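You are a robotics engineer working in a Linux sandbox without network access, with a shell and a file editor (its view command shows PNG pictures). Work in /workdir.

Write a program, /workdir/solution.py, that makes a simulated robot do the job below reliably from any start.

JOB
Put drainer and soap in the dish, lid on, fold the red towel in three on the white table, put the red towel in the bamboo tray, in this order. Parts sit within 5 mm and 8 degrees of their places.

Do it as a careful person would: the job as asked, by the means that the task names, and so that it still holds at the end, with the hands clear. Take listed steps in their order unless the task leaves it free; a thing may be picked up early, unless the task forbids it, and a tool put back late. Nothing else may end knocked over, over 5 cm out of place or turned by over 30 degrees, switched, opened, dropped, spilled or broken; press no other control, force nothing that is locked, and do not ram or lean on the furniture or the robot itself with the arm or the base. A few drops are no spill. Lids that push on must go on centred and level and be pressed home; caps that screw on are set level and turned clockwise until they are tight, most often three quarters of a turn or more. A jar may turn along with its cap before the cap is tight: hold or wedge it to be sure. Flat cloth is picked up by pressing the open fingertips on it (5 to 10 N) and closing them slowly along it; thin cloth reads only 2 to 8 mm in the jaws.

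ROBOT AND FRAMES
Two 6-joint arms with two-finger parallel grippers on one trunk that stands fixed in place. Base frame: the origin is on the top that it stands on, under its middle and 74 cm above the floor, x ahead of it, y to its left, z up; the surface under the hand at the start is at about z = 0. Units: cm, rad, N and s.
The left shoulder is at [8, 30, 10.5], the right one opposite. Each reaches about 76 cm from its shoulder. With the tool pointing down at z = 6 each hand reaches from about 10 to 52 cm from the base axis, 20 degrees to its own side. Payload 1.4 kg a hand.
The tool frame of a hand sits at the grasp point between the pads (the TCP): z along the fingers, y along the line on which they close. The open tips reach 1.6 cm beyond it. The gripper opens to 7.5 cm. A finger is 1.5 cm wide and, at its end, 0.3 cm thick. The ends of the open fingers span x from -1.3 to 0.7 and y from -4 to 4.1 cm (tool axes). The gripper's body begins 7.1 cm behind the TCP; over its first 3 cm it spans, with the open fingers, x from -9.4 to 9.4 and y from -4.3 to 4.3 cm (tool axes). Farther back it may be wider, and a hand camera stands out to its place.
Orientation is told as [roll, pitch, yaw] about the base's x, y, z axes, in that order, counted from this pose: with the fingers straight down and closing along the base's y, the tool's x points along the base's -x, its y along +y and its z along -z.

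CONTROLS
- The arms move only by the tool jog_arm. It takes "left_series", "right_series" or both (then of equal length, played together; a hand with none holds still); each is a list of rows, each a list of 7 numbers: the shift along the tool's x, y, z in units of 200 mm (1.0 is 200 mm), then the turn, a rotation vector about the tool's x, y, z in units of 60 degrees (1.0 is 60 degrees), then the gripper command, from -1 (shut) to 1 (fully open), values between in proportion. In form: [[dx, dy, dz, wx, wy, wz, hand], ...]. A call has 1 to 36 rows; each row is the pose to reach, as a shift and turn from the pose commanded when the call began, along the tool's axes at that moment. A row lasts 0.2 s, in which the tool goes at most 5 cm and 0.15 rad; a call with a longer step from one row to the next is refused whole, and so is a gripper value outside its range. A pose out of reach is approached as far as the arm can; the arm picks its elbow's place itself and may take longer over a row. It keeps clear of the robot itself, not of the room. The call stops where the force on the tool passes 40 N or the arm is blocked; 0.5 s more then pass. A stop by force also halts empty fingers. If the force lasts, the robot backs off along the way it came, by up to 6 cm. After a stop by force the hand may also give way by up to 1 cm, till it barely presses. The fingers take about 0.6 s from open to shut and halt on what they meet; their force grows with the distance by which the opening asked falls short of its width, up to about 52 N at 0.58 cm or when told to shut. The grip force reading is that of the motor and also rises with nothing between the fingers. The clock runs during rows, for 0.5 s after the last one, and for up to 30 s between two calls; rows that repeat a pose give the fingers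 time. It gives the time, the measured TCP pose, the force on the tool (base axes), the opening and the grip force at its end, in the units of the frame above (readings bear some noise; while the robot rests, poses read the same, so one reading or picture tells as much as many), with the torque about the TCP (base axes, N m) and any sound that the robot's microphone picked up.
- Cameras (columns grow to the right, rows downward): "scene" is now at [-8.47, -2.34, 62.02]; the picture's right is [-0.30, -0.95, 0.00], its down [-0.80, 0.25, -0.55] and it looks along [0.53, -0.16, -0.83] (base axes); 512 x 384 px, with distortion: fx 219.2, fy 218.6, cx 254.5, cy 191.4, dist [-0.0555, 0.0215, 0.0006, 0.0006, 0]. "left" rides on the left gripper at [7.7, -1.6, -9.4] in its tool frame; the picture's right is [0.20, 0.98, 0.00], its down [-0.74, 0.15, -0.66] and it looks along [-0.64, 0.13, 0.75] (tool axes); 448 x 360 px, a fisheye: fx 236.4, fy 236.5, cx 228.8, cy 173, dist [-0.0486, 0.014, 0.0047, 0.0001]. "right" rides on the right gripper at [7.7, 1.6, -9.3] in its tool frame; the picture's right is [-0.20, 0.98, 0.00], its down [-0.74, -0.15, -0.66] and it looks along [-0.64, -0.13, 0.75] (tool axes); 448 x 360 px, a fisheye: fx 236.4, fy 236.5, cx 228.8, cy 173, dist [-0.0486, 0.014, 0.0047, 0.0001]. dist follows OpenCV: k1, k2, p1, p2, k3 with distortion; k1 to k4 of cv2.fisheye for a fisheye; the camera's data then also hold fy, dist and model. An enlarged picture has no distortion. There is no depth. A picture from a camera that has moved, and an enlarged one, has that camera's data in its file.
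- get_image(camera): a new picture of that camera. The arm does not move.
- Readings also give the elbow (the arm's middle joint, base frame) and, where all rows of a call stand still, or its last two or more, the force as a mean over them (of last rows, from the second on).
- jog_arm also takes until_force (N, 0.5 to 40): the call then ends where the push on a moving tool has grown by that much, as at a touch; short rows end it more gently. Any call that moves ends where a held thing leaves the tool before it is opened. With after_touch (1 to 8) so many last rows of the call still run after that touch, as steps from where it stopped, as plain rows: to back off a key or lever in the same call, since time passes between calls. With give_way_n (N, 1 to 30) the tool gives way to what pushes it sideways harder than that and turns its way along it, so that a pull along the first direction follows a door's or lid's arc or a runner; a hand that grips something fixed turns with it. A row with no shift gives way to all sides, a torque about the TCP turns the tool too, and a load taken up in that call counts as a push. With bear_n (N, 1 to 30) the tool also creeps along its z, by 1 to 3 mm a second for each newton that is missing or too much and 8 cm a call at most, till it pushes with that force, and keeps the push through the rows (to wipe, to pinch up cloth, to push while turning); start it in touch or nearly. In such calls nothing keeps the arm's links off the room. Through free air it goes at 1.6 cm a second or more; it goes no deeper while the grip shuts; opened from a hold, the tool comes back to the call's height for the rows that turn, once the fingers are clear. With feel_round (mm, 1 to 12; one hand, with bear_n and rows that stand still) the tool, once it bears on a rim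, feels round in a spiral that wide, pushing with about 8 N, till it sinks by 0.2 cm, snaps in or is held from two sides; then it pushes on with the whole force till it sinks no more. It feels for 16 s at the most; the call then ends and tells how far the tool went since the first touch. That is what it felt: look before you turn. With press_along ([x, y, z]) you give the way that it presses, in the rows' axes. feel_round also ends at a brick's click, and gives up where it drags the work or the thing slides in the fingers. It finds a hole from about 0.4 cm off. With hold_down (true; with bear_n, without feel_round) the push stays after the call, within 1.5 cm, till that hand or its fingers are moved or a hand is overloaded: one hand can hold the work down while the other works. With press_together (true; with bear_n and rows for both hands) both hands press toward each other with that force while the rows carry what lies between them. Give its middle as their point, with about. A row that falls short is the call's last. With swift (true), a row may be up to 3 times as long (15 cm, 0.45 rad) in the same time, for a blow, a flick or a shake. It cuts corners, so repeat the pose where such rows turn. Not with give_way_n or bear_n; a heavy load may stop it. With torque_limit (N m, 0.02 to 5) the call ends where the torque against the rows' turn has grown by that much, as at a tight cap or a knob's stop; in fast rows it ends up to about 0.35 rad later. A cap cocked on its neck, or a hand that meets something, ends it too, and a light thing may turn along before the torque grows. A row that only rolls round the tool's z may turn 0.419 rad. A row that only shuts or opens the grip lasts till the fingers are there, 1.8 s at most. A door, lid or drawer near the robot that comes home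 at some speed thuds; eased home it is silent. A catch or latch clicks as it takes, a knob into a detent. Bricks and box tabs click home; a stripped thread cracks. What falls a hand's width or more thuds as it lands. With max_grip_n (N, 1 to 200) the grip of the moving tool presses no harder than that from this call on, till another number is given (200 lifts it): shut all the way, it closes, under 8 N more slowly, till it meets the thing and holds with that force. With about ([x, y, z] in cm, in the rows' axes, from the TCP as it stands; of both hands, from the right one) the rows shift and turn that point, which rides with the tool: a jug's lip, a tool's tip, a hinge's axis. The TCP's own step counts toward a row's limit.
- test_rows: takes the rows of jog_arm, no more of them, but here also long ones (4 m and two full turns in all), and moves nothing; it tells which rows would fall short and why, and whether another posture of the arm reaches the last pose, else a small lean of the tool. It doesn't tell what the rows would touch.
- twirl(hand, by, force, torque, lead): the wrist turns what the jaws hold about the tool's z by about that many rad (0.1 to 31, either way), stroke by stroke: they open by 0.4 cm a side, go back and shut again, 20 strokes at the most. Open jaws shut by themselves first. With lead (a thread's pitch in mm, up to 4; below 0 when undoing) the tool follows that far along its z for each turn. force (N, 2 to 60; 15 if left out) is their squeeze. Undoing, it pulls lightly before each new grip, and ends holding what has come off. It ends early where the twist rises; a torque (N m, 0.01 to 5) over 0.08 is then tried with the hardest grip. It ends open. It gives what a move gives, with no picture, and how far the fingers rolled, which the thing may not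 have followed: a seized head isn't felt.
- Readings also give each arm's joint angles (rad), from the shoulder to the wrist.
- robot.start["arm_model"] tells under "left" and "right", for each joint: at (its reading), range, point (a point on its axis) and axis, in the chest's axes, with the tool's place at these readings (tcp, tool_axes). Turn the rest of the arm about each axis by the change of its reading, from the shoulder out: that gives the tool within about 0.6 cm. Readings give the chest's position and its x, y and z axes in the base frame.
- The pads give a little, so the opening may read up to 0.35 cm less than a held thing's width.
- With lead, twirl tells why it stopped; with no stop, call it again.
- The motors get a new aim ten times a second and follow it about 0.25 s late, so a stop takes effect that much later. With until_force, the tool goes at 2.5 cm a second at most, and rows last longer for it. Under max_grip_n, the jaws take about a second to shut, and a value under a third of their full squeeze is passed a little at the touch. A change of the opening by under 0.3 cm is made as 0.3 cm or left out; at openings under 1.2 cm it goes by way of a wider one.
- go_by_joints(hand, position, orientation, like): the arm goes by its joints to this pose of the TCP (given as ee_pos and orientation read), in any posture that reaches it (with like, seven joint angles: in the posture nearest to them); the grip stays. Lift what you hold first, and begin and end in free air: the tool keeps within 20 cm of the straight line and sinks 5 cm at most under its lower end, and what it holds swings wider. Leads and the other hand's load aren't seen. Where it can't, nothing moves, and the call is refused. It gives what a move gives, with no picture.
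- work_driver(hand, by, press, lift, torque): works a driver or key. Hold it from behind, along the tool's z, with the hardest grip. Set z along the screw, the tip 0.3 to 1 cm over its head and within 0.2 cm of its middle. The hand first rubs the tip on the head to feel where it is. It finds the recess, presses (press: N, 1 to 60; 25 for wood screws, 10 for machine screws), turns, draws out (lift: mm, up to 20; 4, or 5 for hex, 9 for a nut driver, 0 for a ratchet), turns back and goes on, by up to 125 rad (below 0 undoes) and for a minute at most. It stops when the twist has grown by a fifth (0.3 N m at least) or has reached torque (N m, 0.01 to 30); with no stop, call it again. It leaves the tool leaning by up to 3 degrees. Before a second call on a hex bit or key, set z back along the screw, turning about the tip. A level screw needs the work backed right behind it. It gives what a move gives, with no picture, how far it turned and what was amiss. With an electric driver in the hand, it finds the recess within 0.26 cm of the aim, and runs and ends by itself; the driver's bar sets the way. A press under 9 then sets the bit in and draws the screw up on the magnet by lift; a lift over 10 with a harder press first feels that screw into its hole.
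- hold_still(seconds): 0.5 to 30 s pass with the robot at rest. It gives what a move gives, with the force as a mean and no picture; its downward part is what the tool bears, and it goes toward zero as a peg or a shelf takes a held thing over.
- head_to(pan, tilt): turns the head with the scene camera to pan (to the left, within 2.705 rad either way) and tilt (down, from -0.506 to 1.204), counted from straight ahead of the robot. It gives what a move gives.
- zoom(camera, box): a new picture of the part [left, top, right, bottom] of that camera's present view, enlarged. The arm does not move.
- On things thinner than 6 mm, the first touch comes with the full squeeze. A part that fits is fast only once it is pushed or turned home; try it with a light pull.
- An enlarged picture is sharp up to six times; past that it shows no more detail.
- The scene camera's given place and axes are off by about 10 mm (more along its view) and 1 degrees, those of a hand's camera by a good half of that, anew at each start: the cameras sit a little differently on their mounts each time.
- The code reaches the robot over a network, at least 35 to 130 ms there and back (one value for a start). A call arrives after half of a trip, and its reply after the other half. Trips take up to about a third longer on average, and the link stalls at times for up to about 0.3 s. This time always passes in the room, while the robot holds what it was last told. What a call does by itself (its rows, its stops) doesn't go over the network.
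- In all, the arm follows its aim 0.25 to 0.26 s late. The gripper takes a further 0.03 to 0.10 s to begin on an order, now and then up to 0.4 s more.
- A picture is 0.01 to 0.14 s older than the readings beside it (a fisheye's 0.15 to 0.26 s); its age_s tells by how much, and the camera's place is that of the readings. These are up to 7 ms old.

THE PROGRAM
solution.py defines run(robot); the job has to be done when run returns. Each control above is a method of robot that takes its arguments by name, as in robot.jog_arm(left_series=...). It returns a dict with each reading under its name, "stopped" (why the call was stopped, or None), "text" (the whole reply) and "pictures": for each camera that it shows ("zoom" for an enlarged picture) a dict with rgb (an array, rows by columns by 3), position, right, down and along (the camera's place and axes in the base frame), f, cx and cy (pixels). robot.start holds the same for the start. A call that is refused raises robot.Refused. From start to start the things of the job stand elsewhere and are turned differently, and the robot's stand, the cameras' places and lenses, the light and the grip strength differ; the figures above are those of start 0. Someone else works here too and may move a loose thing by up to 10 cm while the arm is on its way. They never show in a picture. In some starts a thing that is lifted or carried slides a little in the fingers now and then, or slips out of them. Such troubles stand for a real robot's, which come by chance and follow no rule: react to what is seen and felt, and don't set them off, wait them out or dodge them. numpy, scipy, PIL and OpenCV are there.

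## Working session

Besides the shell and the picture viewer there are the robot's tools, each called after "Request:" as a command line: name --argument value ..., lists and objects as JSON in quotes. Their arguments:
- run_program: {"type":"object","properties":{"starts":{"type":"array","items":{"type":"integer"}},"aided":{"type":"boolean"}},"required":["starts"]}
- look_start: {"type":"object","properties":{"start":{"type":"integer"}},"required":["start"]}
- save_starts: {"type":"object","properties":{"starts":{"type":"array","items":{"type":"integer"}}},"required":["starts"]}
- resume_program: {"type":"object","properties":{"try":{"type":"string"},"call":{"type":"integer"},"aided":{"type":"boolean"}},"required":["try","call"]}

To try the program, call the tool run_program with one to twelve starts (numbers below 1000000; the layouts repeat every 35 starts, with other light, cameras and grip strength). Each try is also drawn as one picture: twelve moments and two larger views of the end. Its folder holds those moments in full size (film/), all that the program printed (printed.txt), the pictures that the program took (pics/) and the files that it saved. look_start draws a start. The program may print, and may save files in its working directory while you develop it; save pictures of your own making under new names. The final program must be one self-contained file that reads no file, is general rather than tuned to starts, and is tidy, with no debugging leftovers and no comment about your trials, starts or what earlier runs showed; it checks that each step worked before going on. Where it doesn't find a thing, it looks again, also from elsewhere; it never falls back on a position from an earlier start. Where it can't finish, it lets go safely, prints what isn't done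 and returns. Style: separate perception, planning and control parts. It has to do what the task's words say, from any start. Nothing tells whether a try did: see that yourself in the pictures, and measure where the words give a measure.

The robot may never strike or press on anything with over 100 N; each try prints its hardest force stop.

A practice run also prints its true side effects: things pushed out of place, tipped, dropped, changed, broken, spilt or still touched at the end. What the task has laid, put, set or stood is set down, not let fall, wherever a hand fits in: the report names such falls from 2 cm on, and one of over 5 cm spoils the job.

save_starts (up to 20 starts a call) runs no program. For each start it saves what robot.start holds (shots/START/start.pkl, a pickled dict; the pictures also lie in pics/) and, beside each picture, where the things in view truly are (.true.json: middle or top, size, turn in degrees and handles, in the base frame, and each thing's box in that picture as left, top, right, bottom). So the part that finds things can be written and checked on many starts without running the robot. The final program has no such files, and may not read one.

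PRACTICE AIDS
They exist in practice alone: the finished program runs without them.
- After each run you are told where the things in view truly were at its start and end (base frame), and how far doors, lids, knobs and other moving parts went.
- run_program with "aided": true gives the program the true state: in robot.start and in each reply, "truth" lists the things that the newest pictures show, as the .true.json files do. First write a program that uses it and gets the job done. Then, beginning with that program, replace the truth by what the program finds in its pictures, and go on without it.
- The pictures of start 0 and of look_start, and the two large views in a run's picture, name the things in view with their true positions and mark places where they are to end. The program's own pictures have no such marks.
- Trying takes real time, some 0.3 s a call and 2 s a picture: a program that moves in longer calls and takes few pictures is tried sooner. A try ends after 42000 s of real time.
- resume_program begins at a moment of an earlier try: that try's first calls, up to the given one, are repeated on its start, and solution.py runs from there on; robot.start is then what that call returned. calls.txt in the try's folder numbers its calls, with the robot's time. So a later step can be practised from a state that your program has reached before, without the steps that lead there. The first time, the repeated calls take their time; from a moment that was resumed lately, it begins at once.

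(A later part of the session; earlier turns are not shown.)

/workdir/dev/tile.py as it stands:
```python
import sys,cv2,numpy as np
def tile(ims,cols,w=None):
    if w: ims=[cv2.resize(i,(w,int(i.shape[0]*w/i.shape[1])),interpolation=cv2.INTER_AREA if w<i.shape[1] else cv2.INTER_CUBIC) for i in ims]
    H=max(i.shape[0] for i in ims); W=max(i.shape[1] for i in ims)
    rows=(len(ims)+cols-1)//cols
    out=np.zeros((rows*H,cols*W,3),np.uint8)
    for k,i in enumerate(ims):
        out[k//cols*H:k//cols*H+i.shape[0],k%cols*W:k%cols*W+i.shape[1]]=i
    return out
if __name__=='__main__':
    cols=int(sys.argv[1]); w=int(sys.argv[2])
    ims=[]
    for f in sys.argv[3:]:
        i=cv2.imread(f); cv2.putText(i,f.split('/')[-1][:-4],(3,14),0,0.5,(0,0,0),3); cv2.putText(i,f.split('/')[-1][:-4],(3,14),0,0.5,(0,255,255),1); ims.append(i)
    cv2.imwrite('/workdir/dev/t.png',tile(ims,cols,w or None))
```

```bash
cd /workdir && cat dev/src/40_percep.py dev/src/45_towel.py dev/src/50_plan.py dev/exp/c2.py dev/exp/e7.py
```

```text
# ======================================================================================================================
# Perception: cameras and colours
# ======================================================================================================================

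@dataclass
class View:
    """A picture with its camera. The columns of `axes` are the picture's right, its down and the line of sight."""
    rgb: np.ndarray
    position: np.ndarray
    axes: np.ndarray
    matrix: np.ndarray
    distortion: np.ndarray
    fisheye: bool

    @classmethod
    def of(cls, picture):
        matrix = np.array([[picture["f"], 0, picture["cx"]], [0, picture.get("fy", picture["f"]), picture["cy"]],
                           [0, 0, 1.0]])
        axes = Rotation.from_matrix(np.array([picture["right"], picture["down"], picture["along"]]).T).as_matrix()
        return cls(np.asarray(picture["rgb"]), np.array(picture["position"], float), axes, matrix,
                   np.array(picture.get("dist", np.zeros(5)), float), picture.get("model") == "fisheye")

    def moved(self, correction):
        """The same picture from a camera that is shifted and turned by six numbers in its own axes."""
        return replace(self, position=self.position + self.axes @ correction[:3],
                       axes=self.axes @ rotation_matrix(correction[3:]))

    def project(self, points):
        local = (np.asarray(points, float) - self.position) @ self.axes
        across = np.maximum(np.hypot(local[..., 0], local[..., 1]), 1e-9)
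        if self.fisheye:
            angle = np.arctan2(across, local[..., 2])
            flat = local[..., :2] * (angle * np.polyval([*self.distortion[::-1], 1], angle ** 2) / across)[..., None]
        else:
            k1, k2, p1, p2, k3 = self.distortion
            x, y = np.moveaxis(local[..., :2] / np.maximum(local[..., 2:], 1e-3), -1, 0)
            r2 = x * x + y * y
            gain = np.polyval([k3, k2, k1, 1], np.minimum(r2, 3.0))
            flat = np.stack([x * gain + 2 * p1 * x * y + p2 * (r2 + 2 * x * x),
                             y * gain + 2 * p2 * x * y + p1 * (r2 + 2 * y * y)], -1)
        return flat * self.matrix[[0, 1], [0, 1]] + self.matrix[:2, 2]

    def rays(self, pixels):
        pixels = np.asarray(pixels, float)
        flat = (pixels - self.matrix[:2, 2]) / self.matrix[[0, 1], [0, 1]]
        if self.fisheye:
            angle = radius = np.maximum(np.linalg.norm(flat, axis=-1, keepdims=True), 1e-9)
            for _ in range(6):
                angle = radius / np.polyval([*self.distortion[::-1], 1], angle ** 2)
            local = np.concatenate([flat / radius * np.sin(angle), np.cos(angle)], -1)
        else:
            if self.distortion.any():
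                flat = cv2.undistortPoints(pixels.reshape(-1, 1, 2), self.matrix, self.distortion).reshape(flat.shape)
            local = unit(at_height(flat, 1.0))
        return local @ self.axes.T

    def on_plane(self, pixels, height):
        """Where the pixels' rays meet the level plane at this height."""
        rays = self.rays(pixels)
        return self.position + rays * ((height - self.position[2]) / np.minimum(rays[..., 2], -1e-3))[..., None]

    def sees(self, points, border=2):
        pixels = self.project(points)
        ahead = (np.asarray(points, float) - self.position) @ self.axes[:, 2] > 0.5
        return ahead & np.all((pixels >= border) & (pixels < np.array(self.rgb.shape[1::-1]) - 1 - border), -1)


def sample(image, pixels):
    """Interpolated values of an image at an array of pixel places."""
    pixels = np.asarray(pixels, np.float32)
    grid = pixels.reshape(-1, pixels.shape[-2], 2) if pixels.ndim > 1 else pixels.reshape(1, 1, 2)
    values = cv2.remap(image, grid, None, cv2.INTER_LINEAR, borderMode=cv2.BORDER_REPLICATE)
    return values.reshape(pixels.shape[:-1] + image.shape[2:])


# Hue, how far it may stray (degrees) and the least saturation of each material, after white balance.
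COLOURS = {"red": (6, 14, 0.38), "wood": (35, 13, 0.36), "teal": (176, 30, 0.12), "purple": (276, 42, 0.12)}
FINGERTIP = np.array([0.48, 0.17, 1.6])


def white_point(rgb):
    """The colour of the bright, nearly grey surfaces in a picture, with a mean of one."""
    pixels = rgb[::3, ::3].reshape(-1, 3).astype(np.float32)
    high, low = pixels.max(1), pixels.min(1)
    pixels = pixels[(high < 250) & (low > 0.55 * high) & (low > 40)]
    if len(pixels) < 200:
        return None
    pixels = pixels[pixels.sum(1) >= np.percentile(pixels.sum(1), 60)]
    return np.median(pixels / pixels.mean(1, keepdims=True), 0)


def balanced(rgb, white):
    """The picture as floats without its colour cast; burnt-out pixels stay white."""
    rgb = rgb.astype(np.float32)
    burnt = np.clip((rgb.max(-1, keepdims=True) - 240) / 15, 0, 1) * (rgb.min(-1, keepdims=True) > 190)
    return (rgb / white * (1 - burnt) + rgb.max(-1, keepdims=True) * burnt).astype(np.float32) / 255


def colour_mask(rgb, material):
    hue, spread, saturation = COLOURS[material]
    hsv = cv2.cvtColor(cv2.GaussianBlur(rgb, (0, 0), 0.8), cv2.COLOR_RGB2HSV)
    return (np.abs(wrap(hsv[..., 0] - hue, 360)) < spread) & (hsv[..., 1] > saturation) & \
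        (hsv[..., 1] * hsv[..., 2] > 0.045)


def fingertips(pose, opening):
    """The two corners of the fingers that stand out farthest in the hand's own picture."""
    return pose[0] + (FINGERTIP + [0, opening / 2, 0]) * [[1, -1, 1], [1, 1, 1]] @ pose[1].T


def find_fingertip(brightness, guess):
    """The apex of the dark finger that reaches up to about this pixel, or None where the contrast is poor."""
    zoom, (left, top) = 4, np.round(guess).astype(int) - (28, 24)
    window = cv2.resize(brightness[top:top + 64, left:left + 56], None, fx=zoom, fy=zoom, interpolation=cv2.INTER_CUBIC)
    dark, bright = np.percentile(window, 6), np.percentile(window[:40 * zoom], 30)
    if bright < 1.7 * dark + 0.06:
        return None
    labels, _ = ndimage.label(window < (1.2 * dark + 0.8 * bright) / 2)
    at_foot = np.bincount(labels[-1], minlength=2)[1:]
    rows, columns = np.nonzero(labels == at_foot.argmax() + 1)
    if not at_foot.any() or rows.min() == 0:
        return None
    apex = rows < rows.min() + 2 * zoom
    return (np.array([columns[apex].mean(), rows.min()]) + 0.5) / zoom - 0.5 + (left, top)


def mount_correction(view, tips, brightness):
    """The shift of a hand's camera that puts the fingertips where its picture shows them, or None."""
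    found = [find_fingertip(brightness, pixel) for pixel in view.project(tips)]
    if any(pixel is None for pixel in found):
        return None
    spread = np.array([0.3, 0.3, 0.75, 0.008, 0.008, 0.008])
    fit = least_squares(lambda x: np.append((view.moved(x * spread).project(tips) - found).ravel() / 0.5, x), np.zeros(6))
    return fit.x * spread if fit.cost < 14 else None


class Eyes:
    """Takes pictures, and gives them free of colour cast and with the cameras' places corrected."""

    def __init__(self, arms):
        self.arms = arms
        self.white = {camera: np.ones(3) for camera in ("scene", *HANDS)}
        self.correction = {camera: np.zeros(6) for camera in self.white}
        self.mounts = {hand: [] for hand in HANDS}
        for camera, picture in arms.reading.get("pictures", {}).items():
            self.develop(camera, picture)

    def develop(self, camera, picture):
        view = View.of(picture)
        white = white_point(view.rgb)
        if white is not None:
            self.white[camera] = white
        view.rgb = balanced(view.rgb, self.white[camera])
        if camera in HANDS and self.arms.opening[camera] == OPEN and len(self.mounts[camera]) < 5:
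            tips = fingertips(self.arms.pose(camera), self.arms.width(camera))
            mount = mount_correction(view, tips, view.rgb.max(-1))
            if mount is not None:
                self.mounts[camera].append(mount)
                self.correction[camera] = np.median(self.mounts[camera], 0)
        return view.moved(self.correction[camera])

    def look(self, camera):
        return self.develop(camera, self.arms.call("get_image", camera=camera)["pictures"][camera])

    def enlarge(self, camera, whole, points):
        """A close-up that holds these points; `whole` is a picture of that camera from where it is now."""
        pixels = whole.project(np.reshape(points, (-1, 3)))
        frame = np.array(whole.rgb.shape[1::-1], float)
        size = frame * np.clip((np.ptp(pixels, axis=0) / frame).max(), 1 / 6, 0.98)
        corner = np.clip((pixels.min(0) + pixels.max(0) - size) / 2, 0, frame - size - 0.01)
        reply = self.arms.call("zoom", camera=camera, box=[float(value) for value in (*corner, *(corner + size))])
        view = View.of(reply["pictures"]["zoom"])
        view.rgb = balanced(view.rgb, self.white[camera])
        turn = whole.axes @ rotation_matrix(-self.correction[camera][3:])
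        return replace(view, position=whole.position, axes=whole.axes @ turn.T @ view.axes)


# ======================================================================================================================
# Perception: the towel
# ======================================================================================================================

CLOTH = 0.3


def square_grid(centre, half, step):
    line = np.arange(-half, half + step / 2, step)
    return np.asarray(centre, float)[:2] + np.stack(np.meshgrid(line, line), -1)


def cloth_map(view, grid, height):
    """For points of a level plane: 1 where the picture shows the towel, -1 where something bright, else 0."""
    red = colour_mask(view.rgb, "red")
    brightness = view.rgb.max(-1)
    unknown = ndimage.binary_dilation(~red & (brightness < 0.3 * np.percentile(brightness, 90)), iterations=1)
    signs = np.where(red, 1.0, np.where(unknown, 0.0, -1.0)).astype(np.float32)
    points = at_height(grid, height)
    return sample(signs, view.project(points)) * view.sees(points).astype(np.float32)


def find_corner(view, guess, inward, height=CLOTH, reach=3.0):
    """The towel's corner near a guess: its tip, the heading that halves it and how well a wedge fits there (0 to 1)."""
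    radius = 3.2

    def best_wedge(centre, reach, step, middles, spreads):
        grid, offsets = square_grid(centre, reach + radius, step), square_grid((0, 0), radius, step)
        signs, distance = cloth_map(view, grid, height), np.linalg.norm(offsets, axis=-1)
        fits = []
        for middle, spread in itertools.product(middles, spreads):
            beyond = np.abs(wrap(heading(offsets) - middle)) - spread
            band = (distance < radius) & (distance * np.sin(np.minimum(np.abs(beyond), np.pi / 2)) < 0.9)
            inside, outside = band & (beyond < 0), band & (beyond > 0)
            wedge = (inside / inside.sum() - outside / outside.sum()).astype(np.float32) / 2
            _, score, _, (column, row) = cv2.minMaxLoc(cv2.matchTemplate(signs, wedge, cv2.TM_CCORR))
            fits.append((grid[row + len(offsets) // 2, column + len(offsets) // 2], middle, score))
        return max(fits, key=lambda fit: fit[2])

    tip, middle, _ = best_wedge(guess, reach, 0.2, inward + np.radians(np.arange(-36, 37, 9)), np.radians([38, 45]))
    return best_wedge(tip, 0.6, 0.1, middle + np.radians([-6, -3, 0, 3, 6]), np.radians([36, 41, 45, 50]))


# ======================================================================================================================
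# Planning
# ======================================================================================================================

def swings(hand, point, rot):
    """Orientations near the wanted one: turned about the vertical, then leant along and across the arm."""
    spin, lean, cant = [grid.ravel() for grid in np.meshgrid(np.arange(-1.5, 1.6, 0.25), np.arange(-0.48, 1.7, 0.12),
                                                             [-0.4, 0.0, 0.4])]
    arm = turn_about(2, bearing(hand, point))
    return arm @ turn_about(1, -lean) @ turn_about(0, cant) @ arm.T @ turn_about(2, spin) @ rot


def steer(hand, start, points, wanted, weights):
    """Orientations along a path that keep the arm in reach and clear, turn smoothly and stay near the wanted ones."""
    def apart(first, second):
        return 2 * np.arccos(np.clip(np.abs(first @ second.T), 0, 1))

    layers, last, total = [], Rotation.from_matrix(start).as_quat()[None], np.zeros(1)
    for point, rot, weight in zip(points, wanted, weights):
        options = swings(hand, point, rot)
        joints = inverse(hand, point, options)
        keep = joint_room(joints) > 0.06
        options, spheres = options[keep], arm_spheres(hand, joints[keep])
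        keep = (own_gap(spheres) > 1.5) & ((spheres[0][:, 9:-4, 2] - spheres[1][9:-4]).min(-1) > 1.0)
        if not keep.any():
            return None
        quats = Rotation.from_matrix(options[keep]).as_quat()
        through = total + apart(quats, last) ** 2
        total = through.min(1) + weight * apart(quats, Rotation.from_matrix(rot).as_quat()[None])[:, 0] ** 2
        layers.append((options[keep], through.argmin(1)))
        last = quats
    pick, chosen = total.argmin(), []
    for options, came_from in reversed(layers):
        chosen.append(options[pick])
        pick = came_from[pick]
    return list(zip(points, reversed(chosen)))


def resample(corners, counts):
    """Points along a polyline, so many to each leg; the first corner is left out."""
    corners = np.array(corners, float)
    return np.concatenate([np.linspace(a, b, n + 1)[1:] for a, b, n in zip(corners, corners[1:], counts)])


def look(robot,tag,X=(35,3,0),w=200):
    v=robot.get_image(camera='scene')['pictures']['scene'] if not hasattr(look,'v') else look.v; look.v=v
    d=np.array(X)-v['position']; cx=v['cx']+v['f']*(d@v['right'])/(d@v['along']); cy=v['cy']+v['f']*(d@v['down'])/(d@v['along'])
    cx=np.clip(cx,w/2+.01,511.9-w/2); cy=np.clip(cy,w*3/8+.01,383.9-w*3/8)
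    r=robot.zoom(camera='scene',box=[float(cx-w/2),float(cy-w*3/8),float(cx+w/2),float(cy+w*3/8)])
    cv2.imwrite(f'{len(robot.log):03d}_{tag}.png',r['pictures']['zoom']['rgb'][...,::-1]); return corners(robot,tag)
def hcam(robot,h,tag):
    r=robot.get_image(camera=h); cv2.imwrite(f'{len(robot.log):03d}_{tag}_{h}.png',r['pictures'][h]['rgb'][...,::-1])
def corners(robot,tag):
    t=robot.truth('towel'); note(tag,t['own_corners'],t['lies_open'],t['top_z']); return np.array(t['own_corners'])
def state(a,h,tag): note(tag,h,a.pose(h)[0],'err',a.pose(h)[0]-a.aim[h][0],'F',a.reading[h+'_wrist_force'],'w',a.width(h),a.reading[h+'_gripper_force'])
TIPO=np.array([0.1,0,1.6])
def tcp(tip,R): return np.asarray(tip,float)-R@TIPO
def tip_of(pose): return pose[0]+pose[1]@TIPO
def pinch_pose(h,xy,close,prefer):
    best=None
    for yaw in (close+np.pi/2,close-np.pi/2):
        for t in np.arange(-0.9,0.91,0.05):
            R=tool_axes(yaw,t); q=inverse(h,tcp([[*xy,-1.7],[*xy,4]],R),R[None].repeat(2,0))
            if joint_room(q).min()>0.06 and own_gap(arm_spheres(h,q,4.5)).min()>1.5:
                cost=abs(t)+0.3*abs(wrap(yaw-prefer))
                if best is None or cost<best[0]: best=(cost,R,yaw,t)
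    return best[1:]
def carry(a,pts,Rend,wend=3.,opening=None,**kw):
    paths={}
    for h,P in pts.items():
        R0=a.aim[h][1]; n=len(P); W=[blend((P[0],R0),(P[0],Rend[h]),(k+1)/n)[1] for k in range(n)]
        paths[h]=steer(h,R0,P,W,[0.03]*(n-1)+[wend])
        if paths[h] is None: raise Failed(f'no path {h} {P.round(0).tolist()}')
        if opening is not None: paths[h]=[(*p,opening) for p in paths[h]]
    return a.follow(paths,**kw)
def spot(v,C,inward,turn):
    # turn=+1: the held edge lies to the left of the bisector
    a=direction(inward+turn*np.pi/4); b=direction(inward-turn*np.pi/4); d=direction(inward)
    kind,w,u,t=v
    if kind=='A': return C+(u+w/2)*a+t*b,heading(a)
    if kind=='B': return C+(u+w/2)*b+t*a,heading(b)
    if kind=='C': return C+(u+w/2)*d,heading(d)
    if kind=='D': return C+u*d,heading(a-b)
def pinch(robot,a,eyes,cor,v,depth=1.9,tag='pinch',tries=3,exact=True):
    w=v[1]; Rs={}; cor=dict(cor); todo=list(cor)
    for attempt in range(tries):
        spec={h:spot(v,*cor[h]) for h in todo}
        for h,(xy,close) in spec.items():
            Rs[h],yaw,t=pinch_pose(h,xy,close,azp(h,xy)); note(h,'pinch',xy,'yaw',yaw,'tilt',t)
        if attempt==0: carry(a,{h:resample([a.aim[h][0],tcp([*spec[h][0],7],Rs[h])],[8]) for h in spec},Rs,opening=w)
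        if exact:
            a.settle({h:(tcp([*spec[h][0],2.5],Rs[h]),Rs[h],w) for h in spec})
            for h in todo:
                tip,inw,sc=find_corner(eyes.look(h),*cor[h][:2])
                if sc>0.75: cor[h]=(tip,inw,cor[h][2])
                spec[h]=spot(v,*cor[h]); Rs[h]=pinch_pose(h,*spec[h],azp(h,spec[h][0]))[0]
        goal={h:spec[h][0].copy() for h in todo}; redo=list(todo)
        for k in range(3):
            a.follow({h:[(*a.overshoot(h,(tcp([*goal[h],z],Rs[h]),Rs[h]))[:2],w) for z in (1.5,1.5)]+[(a.overshoot(h,(tcp([*goal[h],1.5],Rs[h]),Rs[h]))[0]-[0,0,1.2+depth],Rs[h],w)] for h in redo},shift=1.2) if k==0 else a.follow({h:[(a.aim[h][0]+[0,0,depth+2.0],Rs[h]),(a.aim[h][0]+[*err[h],depth+2.0],Rs[h]),(a.aim[h][0]+[*err[h],0],Rs[h])] for h in redo},shift=1.5)
            if not exact: break
            err={}
            for h in redo:
                t=tip_of(a.pose(h)); view=eyes.look(h); tip,inw,sc=find_corner(view,*cor[h][:2],height=t[2],reach=1.6); err[h]=spot(v,tip,inw,cor[h][2])[0]-t[:2]
                note(h,'pressed z',t[2],'Fz',a.reading[h+'_wrist_force'][2],'err',err[h],'sc',sc)
                if sc<0.6: err[h]*=0
                else: cor[h]=(tip,inw,cor[h][2])
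            redo=[h for h in redo if np.linalg.norm(err[h])>0.4]
            if not redo: break
        for h in todo: hcam(robot,h,tag+'a'*(attempt+1))
        a.set_jaws(spec,0); ws={h:a.width(h) for h in spec}
        carry(a,{h:resample([a.aim[h][0],a.aim[h][0]+[0,0,depth+3.2]],[2]) for h in spec},Rs)
        for h in spec: note(h,'shut',ws[h],'lift',a.width(h),a.reading[h+'_gripper_force']); hcam(robot,h,tag+'b'*(attempt+1))
        todo=[h for h in todo if a.width(h)<0.15]
        if not todo: return Rs,{h:spot(v,*cor[h])[0] for h in cor}
        C=corners(robot,'missed')[:,:2]
        for h in todo: cor[h]=(min(C,key=lambda c:np.linalg.norm(c-cor[h][0])),*cor[h][1:])
    raise Failed('no pinch')
def azp(h,xy): return bearing(h,xy)*0.5
def park(a,hs=HANDS):
    a.follow({h:[forward(h,q) for q in np.linspace(inverse(h,*a.aim[h]),[0.,0.0,1.5,1.0,np.pi/2,0],8)[1:]] for h in hs})
def release(robot,a,hs,away,tag,w=3.):
    a.set_jaws(hs,w)
    for h in hs: hcam(robot,h,tag)
    carry(a,{h:resample([a.aim[h][0],a.aim[h][0]+at_height(away,3),a.aim[h][0]+at_height(away,9)],[1,2]) for h in hs},{h:a.aim[h][1] for h in hs},wend=0.03)
    park(a,hs)
def two(yc,half,xz,counts,a): return {h:resample([a.aim[h][0]]+[[x,yc+SIDE[h]*half,z] for x,z in xz],counts) for h in HANDS}
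def begin(robot):
    a=Arms(robot); eyes=Eyes(a); a.call('head_to',pan=0,tilt=0.95)
    a.go({h:(np.array([30,24.*SIDE[h],12]),tool_axes(-SIDE[h]*0.6,0.0)) for h in HANDS})
    for h in HANDS: eyes.look(h); note(h,eyes.mounts[h])
    return a,eyes
def flatten(robot,a,eyes,yc):
    C=corners(robot,'start')[:,:2]
    e=unit(C[2]-C[3]); n=normal(e); n*=np.sign(n[1])
    pinch(robot,a,eyes,{'right':(C[3],heading(e+n),-1),'left':(C[2],heading(-e+n*0.7),1)},('C',4.0,0.9,0),tag='p0')
    carry(a,two(yc,12.5,[(38,20),(58,47)],[8,8],a),{h:tool_axes(-SIDE[h]*0.3,1.4,-SIDE[h]*0.3) for h in HANDS},wend=0.1,shift=3)
    look(robot,'hang0',(58,yc,27),260)
    carry(a,two(yc,12.5,[(48,39),(19,10),(17,3)],[3,9,2],a),{h:tool_axes(-SIDE[h]*1.0,0.2) for h in HANDS},wend=0.1,shift=4)
    release(robot,a,HANDS,np.array([0.,0]),'r0')
    return look(robot,'flat0')
def edge_corners(A):
    A=sorted(A,key=lambda p:-p[1]); e=unit(A[1]-A[0]); b=normal(e); b*=-np.sign(b[0])
    return {'left':(A[0],heading(e+b),1),'right':(A[1],heading(-e+b),-1)},b
def resumed(robot):
    a=Arms(robot); eyes=Eyes(a); a.set_jaws(HANDS,OPEN)
    for h in HANDS: eyes.look(h); note(h,eyes.mounts[h])
    return a,eyes
def let_go(robot,a,out,mode,w,tag):
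    # out: hand -> outward unit vector
    R={h:a.aim[h][1] for h in out}; P={h:a.aim[h][0] for h in out}
    def at(h,d,z): return (tcp(at_height(tip_of(a.aim[h])[:2]+out[h]*d,z),R[h]),R[h])
    if mode=='press':
        a.go({h:at(h,0,-0.3) for h in out},shift=1.0); a.follow({h:[(*a.aim[h],w+0.6)] for h in out})
        a.follow({h:[at(h,0,3),at(h,0,8)] for h in out},shift=2.5)
    elif mode=='sweep':
        a.go({h:at(h,0,0.9) for h in out},shift=1.0); a.follow({h:[(*a.aim[h],1.6)] for h in out})
        for h in out: state(a,h,'open'); hcam(robot,h,tag)
        a.follow({h:[at(h,4,1.1),at(h,5,4),at(h,5,8)] for h in out},shift=1.2)
    else:
        a.set_jaws(out,w); a.follow({h:[at(h,1,4),at(h,1,8)] for h in out},shift=2.5)
    for h in out: hcam(robot,h,tag)
    park(a,list(out))
@guarded
def run(robot):
    v,mode,tilt=VAR; note('variant',VAR)
    a,eyes=resumed(robot)
    C=look(robot,'fold1',X=(42,2,0),w=150)[:,:2]
    cor,b=edge_corners(C[2:])
    Rs,xy=pinch(robot,a,eyes,cor,v,tag='p2')
    P={}; Re={h:turn_about(1,-tilt)@tool_axes(heading(-Rs[h][:,0]*[1,1,0]-0*Rs[h][:,1]) if 0 else heading(Rs[h][:,1])-np.pi/2) for h in HANDS}
    for h in HANDS:
        ln=15.5-(xy[h]-np.mean(C[2:],0))@b; ctr=xy[h]+b*ln
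        P[h]=np.array([tcp([*(ctr-b*ln*np.cos(t)),2.0+ln*0.75*np.sin(t)],blend((b,Rs[h]),(b,Re[h]),t/np.pi)[1]) for t in np.linspace(0.6,np.pi,10)])
    carry(a,P,Re,shift=3)
    for h in HANDS: hcam(robot,h,'d2')
    e=unit(xy['left']-xy['right'])
    let_go(robot,a,{h:unit(b+SIDE[h]*e*(1 if v[0]=='C' else 0.4)) for h in HANDS},mode,v[1],'r2')
    C=look(robot,'fold2',X=(35,2,0),w=120)[:,:2]
```

Request:
resume_program --try "013_start22" --call 56 --aided true

```text
start 22: the program ran to its end; ended at 131 s after 57 calls; force stops 0; side effects: none; picture: runs/014_start22/film.png
truly, at the start (base frame, cm): teal soap dish middle [40.7, -32.2, 0.7], turned 68.0 degrees; slatted soap drainer middle [54.8, -23.7, 0.7], turned -55.0 degrees; purple soap bar middle [40.3, -18.0, 1.0], turned 157.0 degrees; teal china lid middle [19.0, -24.3, 3.2], turned 99.0 degrees; red towel middle [36.9, 2.7, 1.9], its own corners [[49.1, 10.4, 0.3], [33.4, 8.9, 0.4], [17.2, -0.2, 3.1], [43.8, -9.5, 0.3]], 32% lying open; white table top [31.4, 6.0, 0.0], turned 81.0 degrees; bamboo tray inside top [47.0, 38.8, 0.6], turned 67.0 degrees; bamboo tray middle [47.0, 38.8, 1.4], turned 67.0 degrees
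truly, at the end (base frame, cm): teal soap dish middle [40.7, -32.2, 0.7], turned 68.0 degrees; slatted soap drainer middle [54.8, -23.7, 0.7], turned -55.0 degrees; purple soap bar middle [40.3, -18.0, 1.0], turned 157.0 degrees; teal china lid middle [19.0, -24.3, 3.2], turned 99.0 degrees; red towel middle [31.4, 1.9, 1.1], its own corners [[33.1, -11.4, 1.5], [35.3, 17.6, 1.6], [22.1, 13.4, 3.0], [22.5, -14.5, 3.4]], 38% lying open; white table top [31.4, 6.0, 0.0], turned 81.0 degrees; bamboo tray inside top [47.0, 38.8, 0.6], turned 67.0 degrees; bamboo tray middle [47.0, 38.8, 1.4], turned 67.0 degrees
```

```bash
cd /workdir/runs/014_start22 && ls && cat out.txt | cut -c1-200 && python3 /workdir/dev/tile.py 4 450 $(ls 0*.png)
```

```text
005_fold1.png
018_p2a_left.png
019_p2a_right.png
022_p2b_left.png
023_p2b_right.png
030_p2aa_left.png
033_p2bb_left.png
042_p2aaa_left.png
045_p2bbb_left.png
047_d2_left.png
048_d2_right.png
051_r2_left.png
052_r2_right.png
054_r2_left.png
055_r2_right.png
057_fold2.png
calls.txt
film
film.png
log.pkl
out.txt
pics
printed.txt
solution.py
0 76s/0 variant [[C,3.20,1.20,0],sweep,0.00]
2 78s/4 left [[0.07,-0.07,-0.64,0.0,0.0,0.0]]
3 78s/5 right [[-0.43,-0.12,-0.22,0.0,-0.0,-0.0]]
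5 78s/7 fold1 [[40.20,-9.80,0.80],[38.30,16.90,0.80],[56.80,16.30,0.60],[56.80,-13.50,0.30]] 0.69 2.30
5 78s/7 left pinch [54.82,14.32] yaw -0.79 tilt 0.30
5 78s/7 right pinch [54.82,-11.52] yaw 0.79 tilt 0.35
11 83s/25 left pressed z 0.64 Fz 8.50 err [-1.36,0.11] sc 0.87
12 83s/27 right pressed z 0.35 Fz 7.60 err [-0.39,-0.36] sc 0.86
14 86s/44 left pressed z 0.66 Fz 11.00 err [0.08,-0.37] sc 0.80
15 86s/47 right pressed z 0.26 Fz 9.70 err [0.65,0.18] sc 0.75
17 88s/65 right pressed z 0.30 Fz 5.50 err [-0.39,-0.29] sc 0.86
21 95s/124 ! jog_arm stopped in row 2 (left hand): the held thing left the tool; the commanded pose is now the measured one 
21 95s/124 left shut 0.14 lift 0.00 39.30
22 95s/125 right shut 0.36 lift 0.32 6.10
23 95s/126 missed [[41.30,-10.20,0.80],[39.30,17.40,0.60],[58.50,15.30,0.60],[55.30,-12.90,2.90]] 0.68 5.00
23 95s/126 left pinch [56.52,13.32] yaw -0.79 tilt 0.35
27 98s/154 left pressed z 0.80 Fz 10.50 err [-0.39,0.43] sc 0.83
29 101s/173 left pressed z 0.83 Fz 10.80 err [0.12,0.32] sc 0.77
32 108s/223 ! jog_arm stopped in row 2 (left hand): the held thing left the tool; the commanded pose is now the measured one 
32 108s/223 left shut 0.40 lift 0.00 38.90
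33 108s/225 missed [[42.10,-10.00,0.90],[42.70,17.70,0.80],[61.50,14.40,0.40],[55.30,-12.90,3.10]] 0.66 5.00
33 108s/225 left pinch [59.15,12.88] yaw -0.99 tilt 0.50
37 111s/245 left pressed z 1.03 Fz 6.00 err [-1.72,1.13] sc 0.79
39 113s/262 left pressed z 1.03 Fz 5.60 err [0.98,0.64] sc 0.67
41 115s/278 left pressed z 0.89 Fz 4.40 err [0.65,-1.26] sc 0.66
44 117s/297 left shut 0.22 lift 0.22 51.20
50 124s/358 open left [21.46,12.11,2.98] err [0.07,-0.12,0.48] F [0.60,0.40,1.30] w 1.62 0.00
51 124s/360 open right [27.91,-11.68,3.0] err [0.26,0.07,0.5] F [2.60,-0.10,2.30] w 1.62 0.00
57 131s/400 fold2 [[33.10,-11.40,1.50],[35.30,17.60,1.60],[22.10,13.40,3.00],[22.50,-14.50,3.40]] 0.38 3.50
```

View /workdir/dev/t.png

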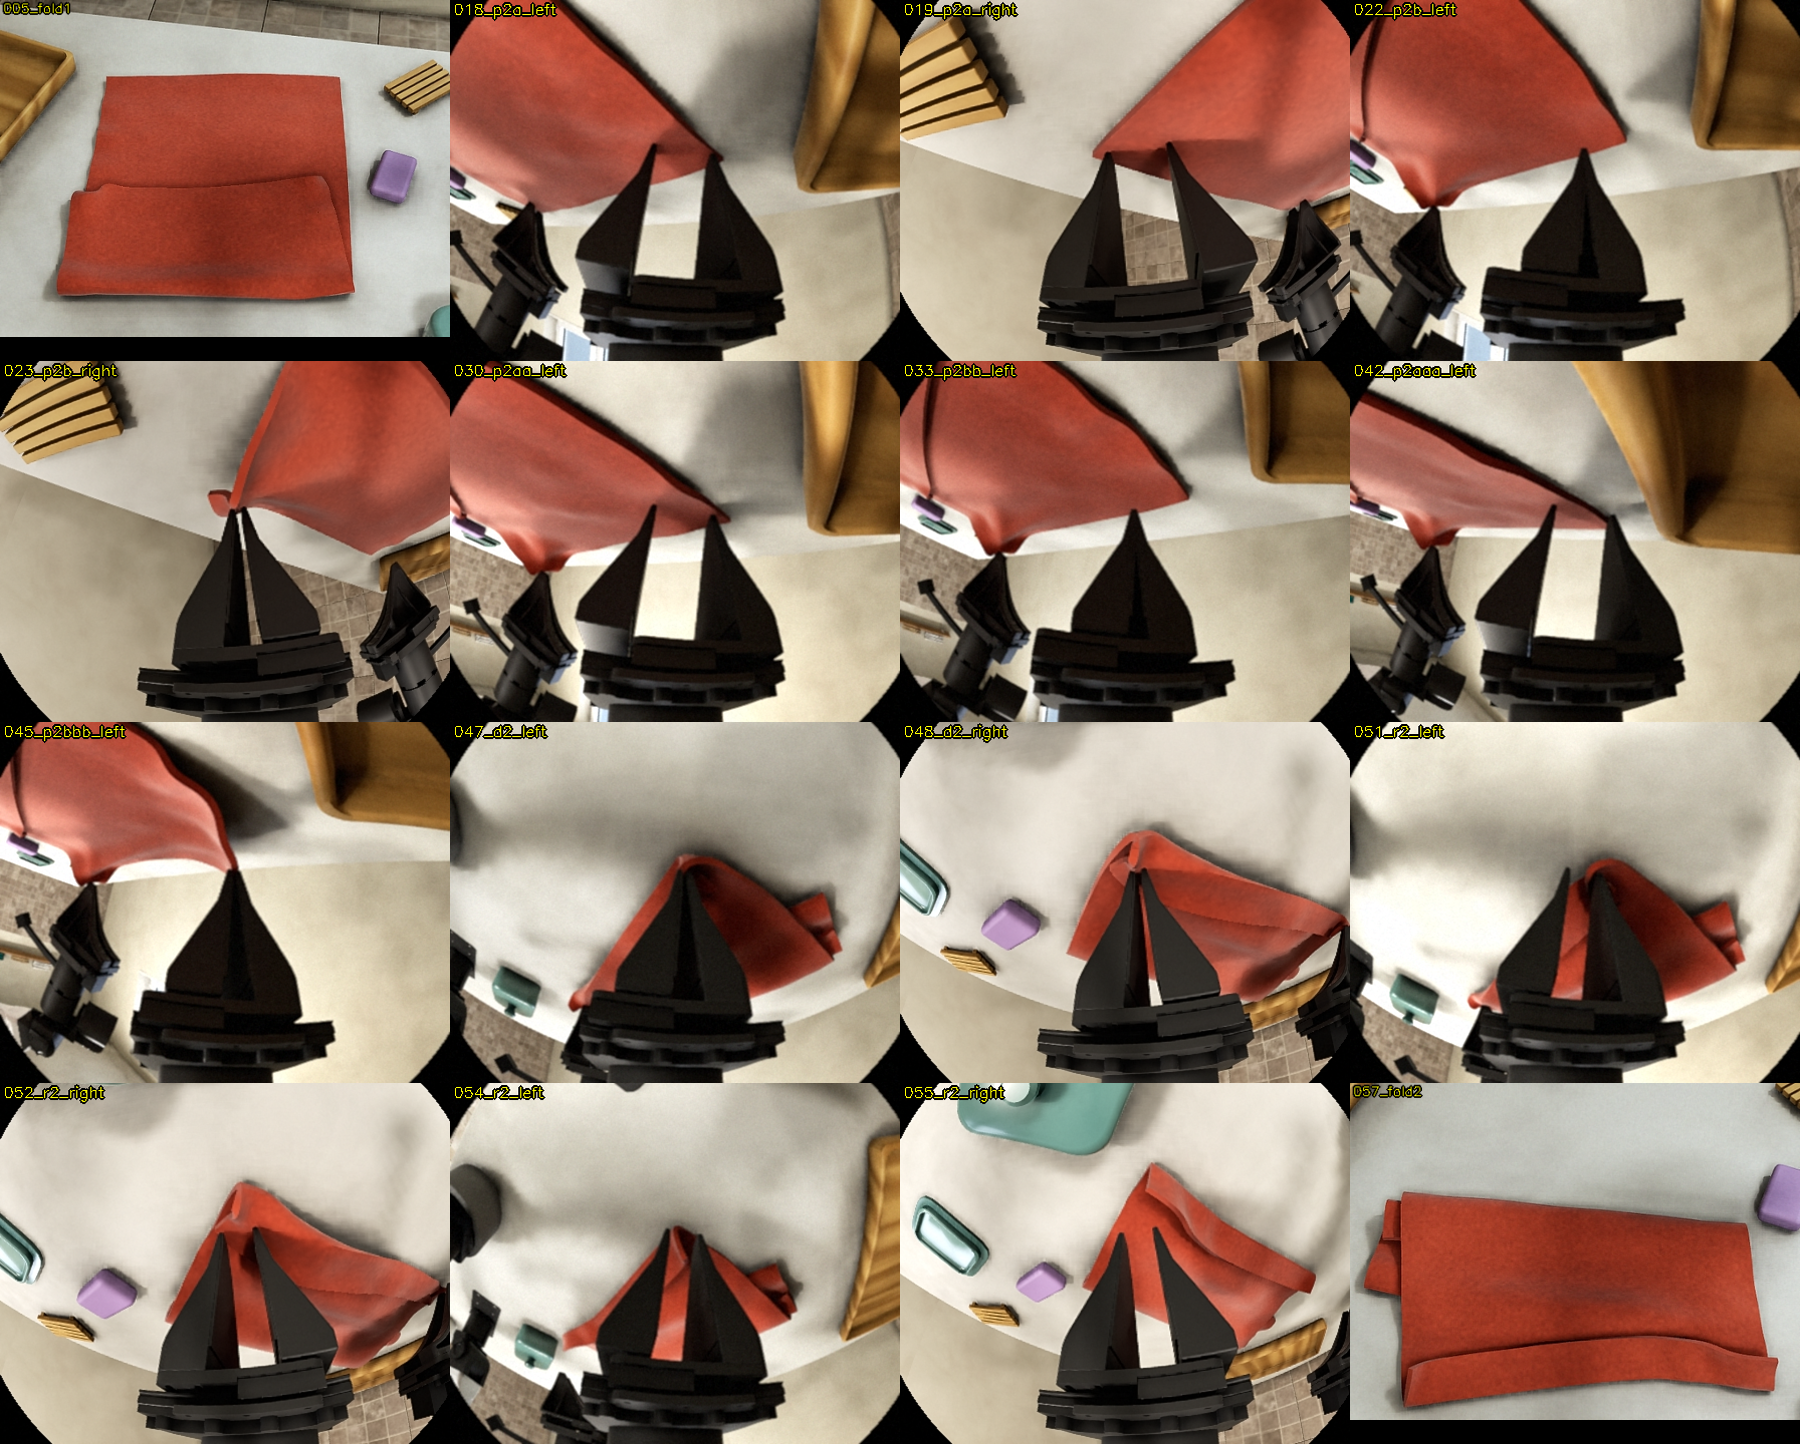

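```bash
cd /workdir && cat dev/spy.py dev/lib.py dev/mk.sh dev/var.sh dev/fake.py dev/exp/e6.py; ls runs | tail -30
```

```text
import os, pickle, time
class Spy:
    """dev only: logs every call."""
    def __init__(s, robot):
        s._r = robot; s.start = robot.start; s.Refused = robot.Refused; s.log = []; s.last = robot.start; s.t0 = time.time(); s.t = robot.start['time']
        s.out = open('out.txt', 'w'); s.truths = {t['name']: t for t in robot.start.get('truth', [])}
        global SPY; SPY = s
    def __getattr__(s, name):
        f = getattr(s._r, name)
        def g(**kw):
            r = f(**kw); s.last = r; s.t = r.get('time', s.t)
            for t in r.get('truth', []): s.truths[t['name']] = t
            s.log.append((len(s.log) + 1, name, kw, r))
            odd = [l for l in r['text'].split('\n') if 'out of reach' in l]
            if r.get('stopped') or odd: note('!', name, (r.get('stopped') or '')[:110], odd or '')
            return r
        return g
    def save(s): pickle.dump((s.start, s.log), open('log.pkl', 'wb'))
    def truth(s, key): return next((t for n, t in s.truths.items() if key in n), None)
SPY = None
def _fmt(a):
    if isinstance(a, np.ndarray): return str(np.round(a, 2).tolist()).replace(' ', '')
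    if isinstance(a, (float, np.floating)): return '%.2f' % a
    if isinstance(a, dict): return '{' + ','.join(f'{k}:{_fmt(v)}' for k, v in a.items()) + '}'
    if isinstance(a, (list, tuple)): return '[' + ','.join(_fmt(v) for v in a) + ']'
    return str(a)
def note(*a):
    if SPY is None: print(*map(_fmt, a)); return
    print(len(SPY.log), '%.0fs/%.0f' % (SPY.t, time.time() - SPY.t0), *map(_fmt, a), file=SPY.out, flush=True)
def start_number(): return int(os.getcwd().split('start')[-1].split('_')[0])
def guarded(f):
    def run(robot):
        import traceback
        robot = Spy(robot)
        try: f(robot)
        except Exception as e: note('CRASH' if not isinstance(e, Failed) else 'FAILED', traceback.format_exc()[-700:])
        finally: robot.save()
    return run
import glob,pickle,json,sys,os
sys.path.insert(0,'/workdir/dev')
for _f in sorted(glob.glob('/workdir/dev/src/*.py')): exec(compile(open(_f).read(),_f,'exec'))
from tile import tile
np.set_printoptions(precision=2,suppress=True,linewidth=170)
def note(*a): pass
def shot(n):
    s=pickle.load(open(f'/workdir/shots/{n}/start.pkl','rb')); s['truth']=json.load(open(f'/workdir/shots/{n}/pics/000_scene.true.json'))['things']; return s
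def rpose(r,h): return np.array(r[h+'_ee_pos']),Rotation.from_euler('xyz',r[h+'_orientation']).as_matrix()@DOWN
def bgr(v): return np.ascontiguousarray(v.rgb[...,::-1])
def dots(im,P,c=(0,255,255),r=1):
    for p in np.reshape(P,(-1,2)):
        if np.all(np.abs(p)<5000): cv2.circle(im,tuple((p*16).astype(int).tolist()),int(r*16),c,-1,cv2.LINE_AA,4)
def poly(im,P,c=(0,255,255),closed=True): cv2.polylines(im,[(np.clip(P,-3000,3000)*16).astype(np.int32)],closed,c,1,cv2.LINE_AA,4)
def label(im,t): cv2.putText(im,str(t),(3,14),0,0.5,(0,0,0),3); cv2.putText(im,str(t),(3,14),0,0.5,(0,255,255),1); return im
def show(ims,cols,w=None): cv2.imwrite('/workdir/dev/t.png',tile(ims,cols,w))
def runlog(d): return pickle.load(open(f'/workdir/runs/{d}/log.pkl','rb'))
def find(T,key): return next((t for t in T if key in t['name'] and 'inside' not in t['name']),None)
#!/bin/bash
cd /workdir; cat dev/src/*.py dev/spy.py $(for x in "$@"; do echo dev/exp/$x.py; done) > solution.py && python3 -m py_compile solution.py
#!/bin/bash
# var.sh "python expr" exp... : builds solution.py with VAR=expr
v="$1"; shift; /workdir/dev/mk.sh "$@"; echo "VAR=$v" >> /workdir/solution.py
"""kinematic stand-in for the robot, to catch slips in the code before a real try"""
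import pickle,sys,os,numpy as np,copy,time
src=open('/workdir/solution.py').read(); G={'__name__':'sol'}; exec(compile(src,'solution.py','exec'),G); globals().update({k:v for k,v in G.items() if not k.startswith('__')})
import json
class Fake:
    class Refused(Exception): pass
    def __init__(s,n):
        s.start=pickle.load(open(f'/workdir/shots/{n}/start.pkl','rb')); s.start['truth']=json.load(open(f'/workdir/shots/{n}/pics/000_scene.true.json'))['things']; s.r=dict(s.start); s.r['stopped']=None; s.r['text']=''
    def pose(s,h): return np.array(s.r[h+'_ee_pos']),Rotation.from_euler('xyz',s.r[h+'_orientation']).as_matrix()@DOWN
    def jog_arm(s,**kw):
        s.r=dict(s.r); n=0; Q={}
        for h in HANDS:
            rows=kw.get(h+'_series')
            if not rows: continue
            p0,R0=s.pose(h); assert len(rows)<=36; n=len(rows); Q[h]=[]; last=np.zeros(7)
            for k,row in enumerate(np.array(rows)):
                assert np.linalg.norm(row[:3]-last[:3])*20<5.001; last=row
                p=p0+R0@row[:3]*20; R=R0@rotation_matrix(row[3:6]*np.pi/3); q=inverse(h,p,R); Q[h].append(q)
                if joint_room(q)<-0.03: print('SHORT',h,k,p.round(1),q.round(2))
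            if 'bear_n' in kw: p=at_height(p,0.7)
            s.r[h+'_ee_pos']=p.tolist(); s.r[h+'_orientation']=Rotation.from_matrix(R@DOWN).as_euler('xyz').tolist(); s.r[h+'_joint angles']=np.insert(inverse(h,p,R),2,0).tolist(); s.r[h+'_width']=max((row[6]+1)*3.75,0.4)
        S=[arm_spheres(h,np.array(Q.get(h,[np.delete(s.r[h+'_joint angles'],2)]*n))) for h in HANDS]; g=[sphere_gap(*S).min(),own_gap(S[0]).min(),own_gap(S[1]).min()]
        if min(g)<1: print('GAP',np.round(g,1),'at',s.r['time'])
        s.r['time']+=0.2*n+0.5; return s.r
    def head_to(s,**kw): return s.r
    def get_image(s,camera):
        p=dict(s.start['pictures'][camera])
        if camera!='scene':
            p0=np.array(s.start[camera+'_ee_pos']); R0=Rotation.from_euler('xyz',s.start[camera+'_orientation']).as_matrix()@DOWN; p1,R1=s.pose(camera); M=R1@R0.T
            p['position']=p1+M@(np.array(p['position'])-p0)
            for k in ('right','down','along'): p[k]=M@np.array(p[k])
        return dict(pictures={camera:p},text='',stopped=None)
    def zoom(s,camera,box): return dict(pictures={'zoom':s.start['pictures'][camera]},text='',stopped=None)
if __name__=='__main__':
    n=int(sys.argv[1]); d=f'/tmp/fake_start{n}'; os.makedirs(d,exist_ok=True); os.chdir(d); f=Fake(n%35)
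    if len(sys.argv)>2: exec(sys.argv[2])
    G['run'](f); print(open('out.txt').read())
VARS=[('A',3.5,0.6,0.9),('A',4.5,0.6,0.9),('A',2.6,0.6,0.9),('B',3.5,0.5,1.1),('B',2.6,0.5,1.1),('D',3.0,2.6,0)]
@guarded
def run(robot):
    v=VARS[start_number()//35%6]; note('variant',v); yc=3.
    a,eyes=begin(robot)
    C=flatten(robot,a,eyes,yc)[:,:2]
    cor,b=edge_corners(C[:2])
    Rs,xy=pinch(robot,a,eyes,cor,v,tag='p1'); half=np.linalg.norm(xy['left']-xy['right'])/2
    turn=turn_about(2,-heading(-b)); Rs={h:turn@Rs[h] for h in HANDS}
    carry(a,two(yc,half,[(50,20),(58,48)],[4,8],a),{h:turn_about(2,-SIDE[h]*0.4)@turn_about(1,-1.4)@turn_about(2,SIDE[h]*0.4)@Rs[h] for h in HANDS},wend=0.01,shift=3)
    look(robot,'hang1',(58,yc,27),260)
    carry(a,two(yc,half,[(48,42),(20,14)],[3,9],a),Rs,wend=0.1,shift=4)
    C=look(robot,'laid1'); far=C[2:,0].mean()
    carry(a,two(yc,half,[(25,13),(far-22,9),(far-17.5,2.8)],[2,2,3],a),Rs,shift=3)
    for h in HANDS: state(a,h,'down')
    release(robot,a,HANDS,np.array([1.0,0]),'r1',w=v[1])
    C=look(robot,'fold1',w=150)[:,:2]
    cor,b=edge_corners(C[2:])
    Rs,xy=pinch(robot,a,eyes,cor,v,tag='p2')
    P={}
    for h in HANDS:
        ln=14.7-(xy[h]-np.mean(C[2:],0))@b; ctr=xy[h]+b*ln
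        P[h]=np.array([[*(ctr-b*ln*np.cos(t)),3.2+ln*0.8*np.sin(t)] for t in np.linspace(0.6,np.pi,10)])
    carry(a,P,{h:turn_about(1,-0.5)@Rs[h] for h in HANDS},shift=3)
    for h in HANDS: state(a,h,'down'); hcam(robot,h,'d2')
    release(robot,a,HANDS,1.5*b,'r2',w=v[1])
    C=look(robot,'fold2',w=130)[:,:2]
008_start9
009_start127
009_start162
009_start197
009_start22
009_start57
009_start92
010_start22
010_start23
010_start25
010_start32
011_start127
011_start162
011_start197
011_start22
011_start57
011_start92
012_start127
012_start162
012_start197
012_start22
012_start57
012_start92
013_start127
013_start162
013_start197
013_start22
013_start57
013_start92
014_start22
```

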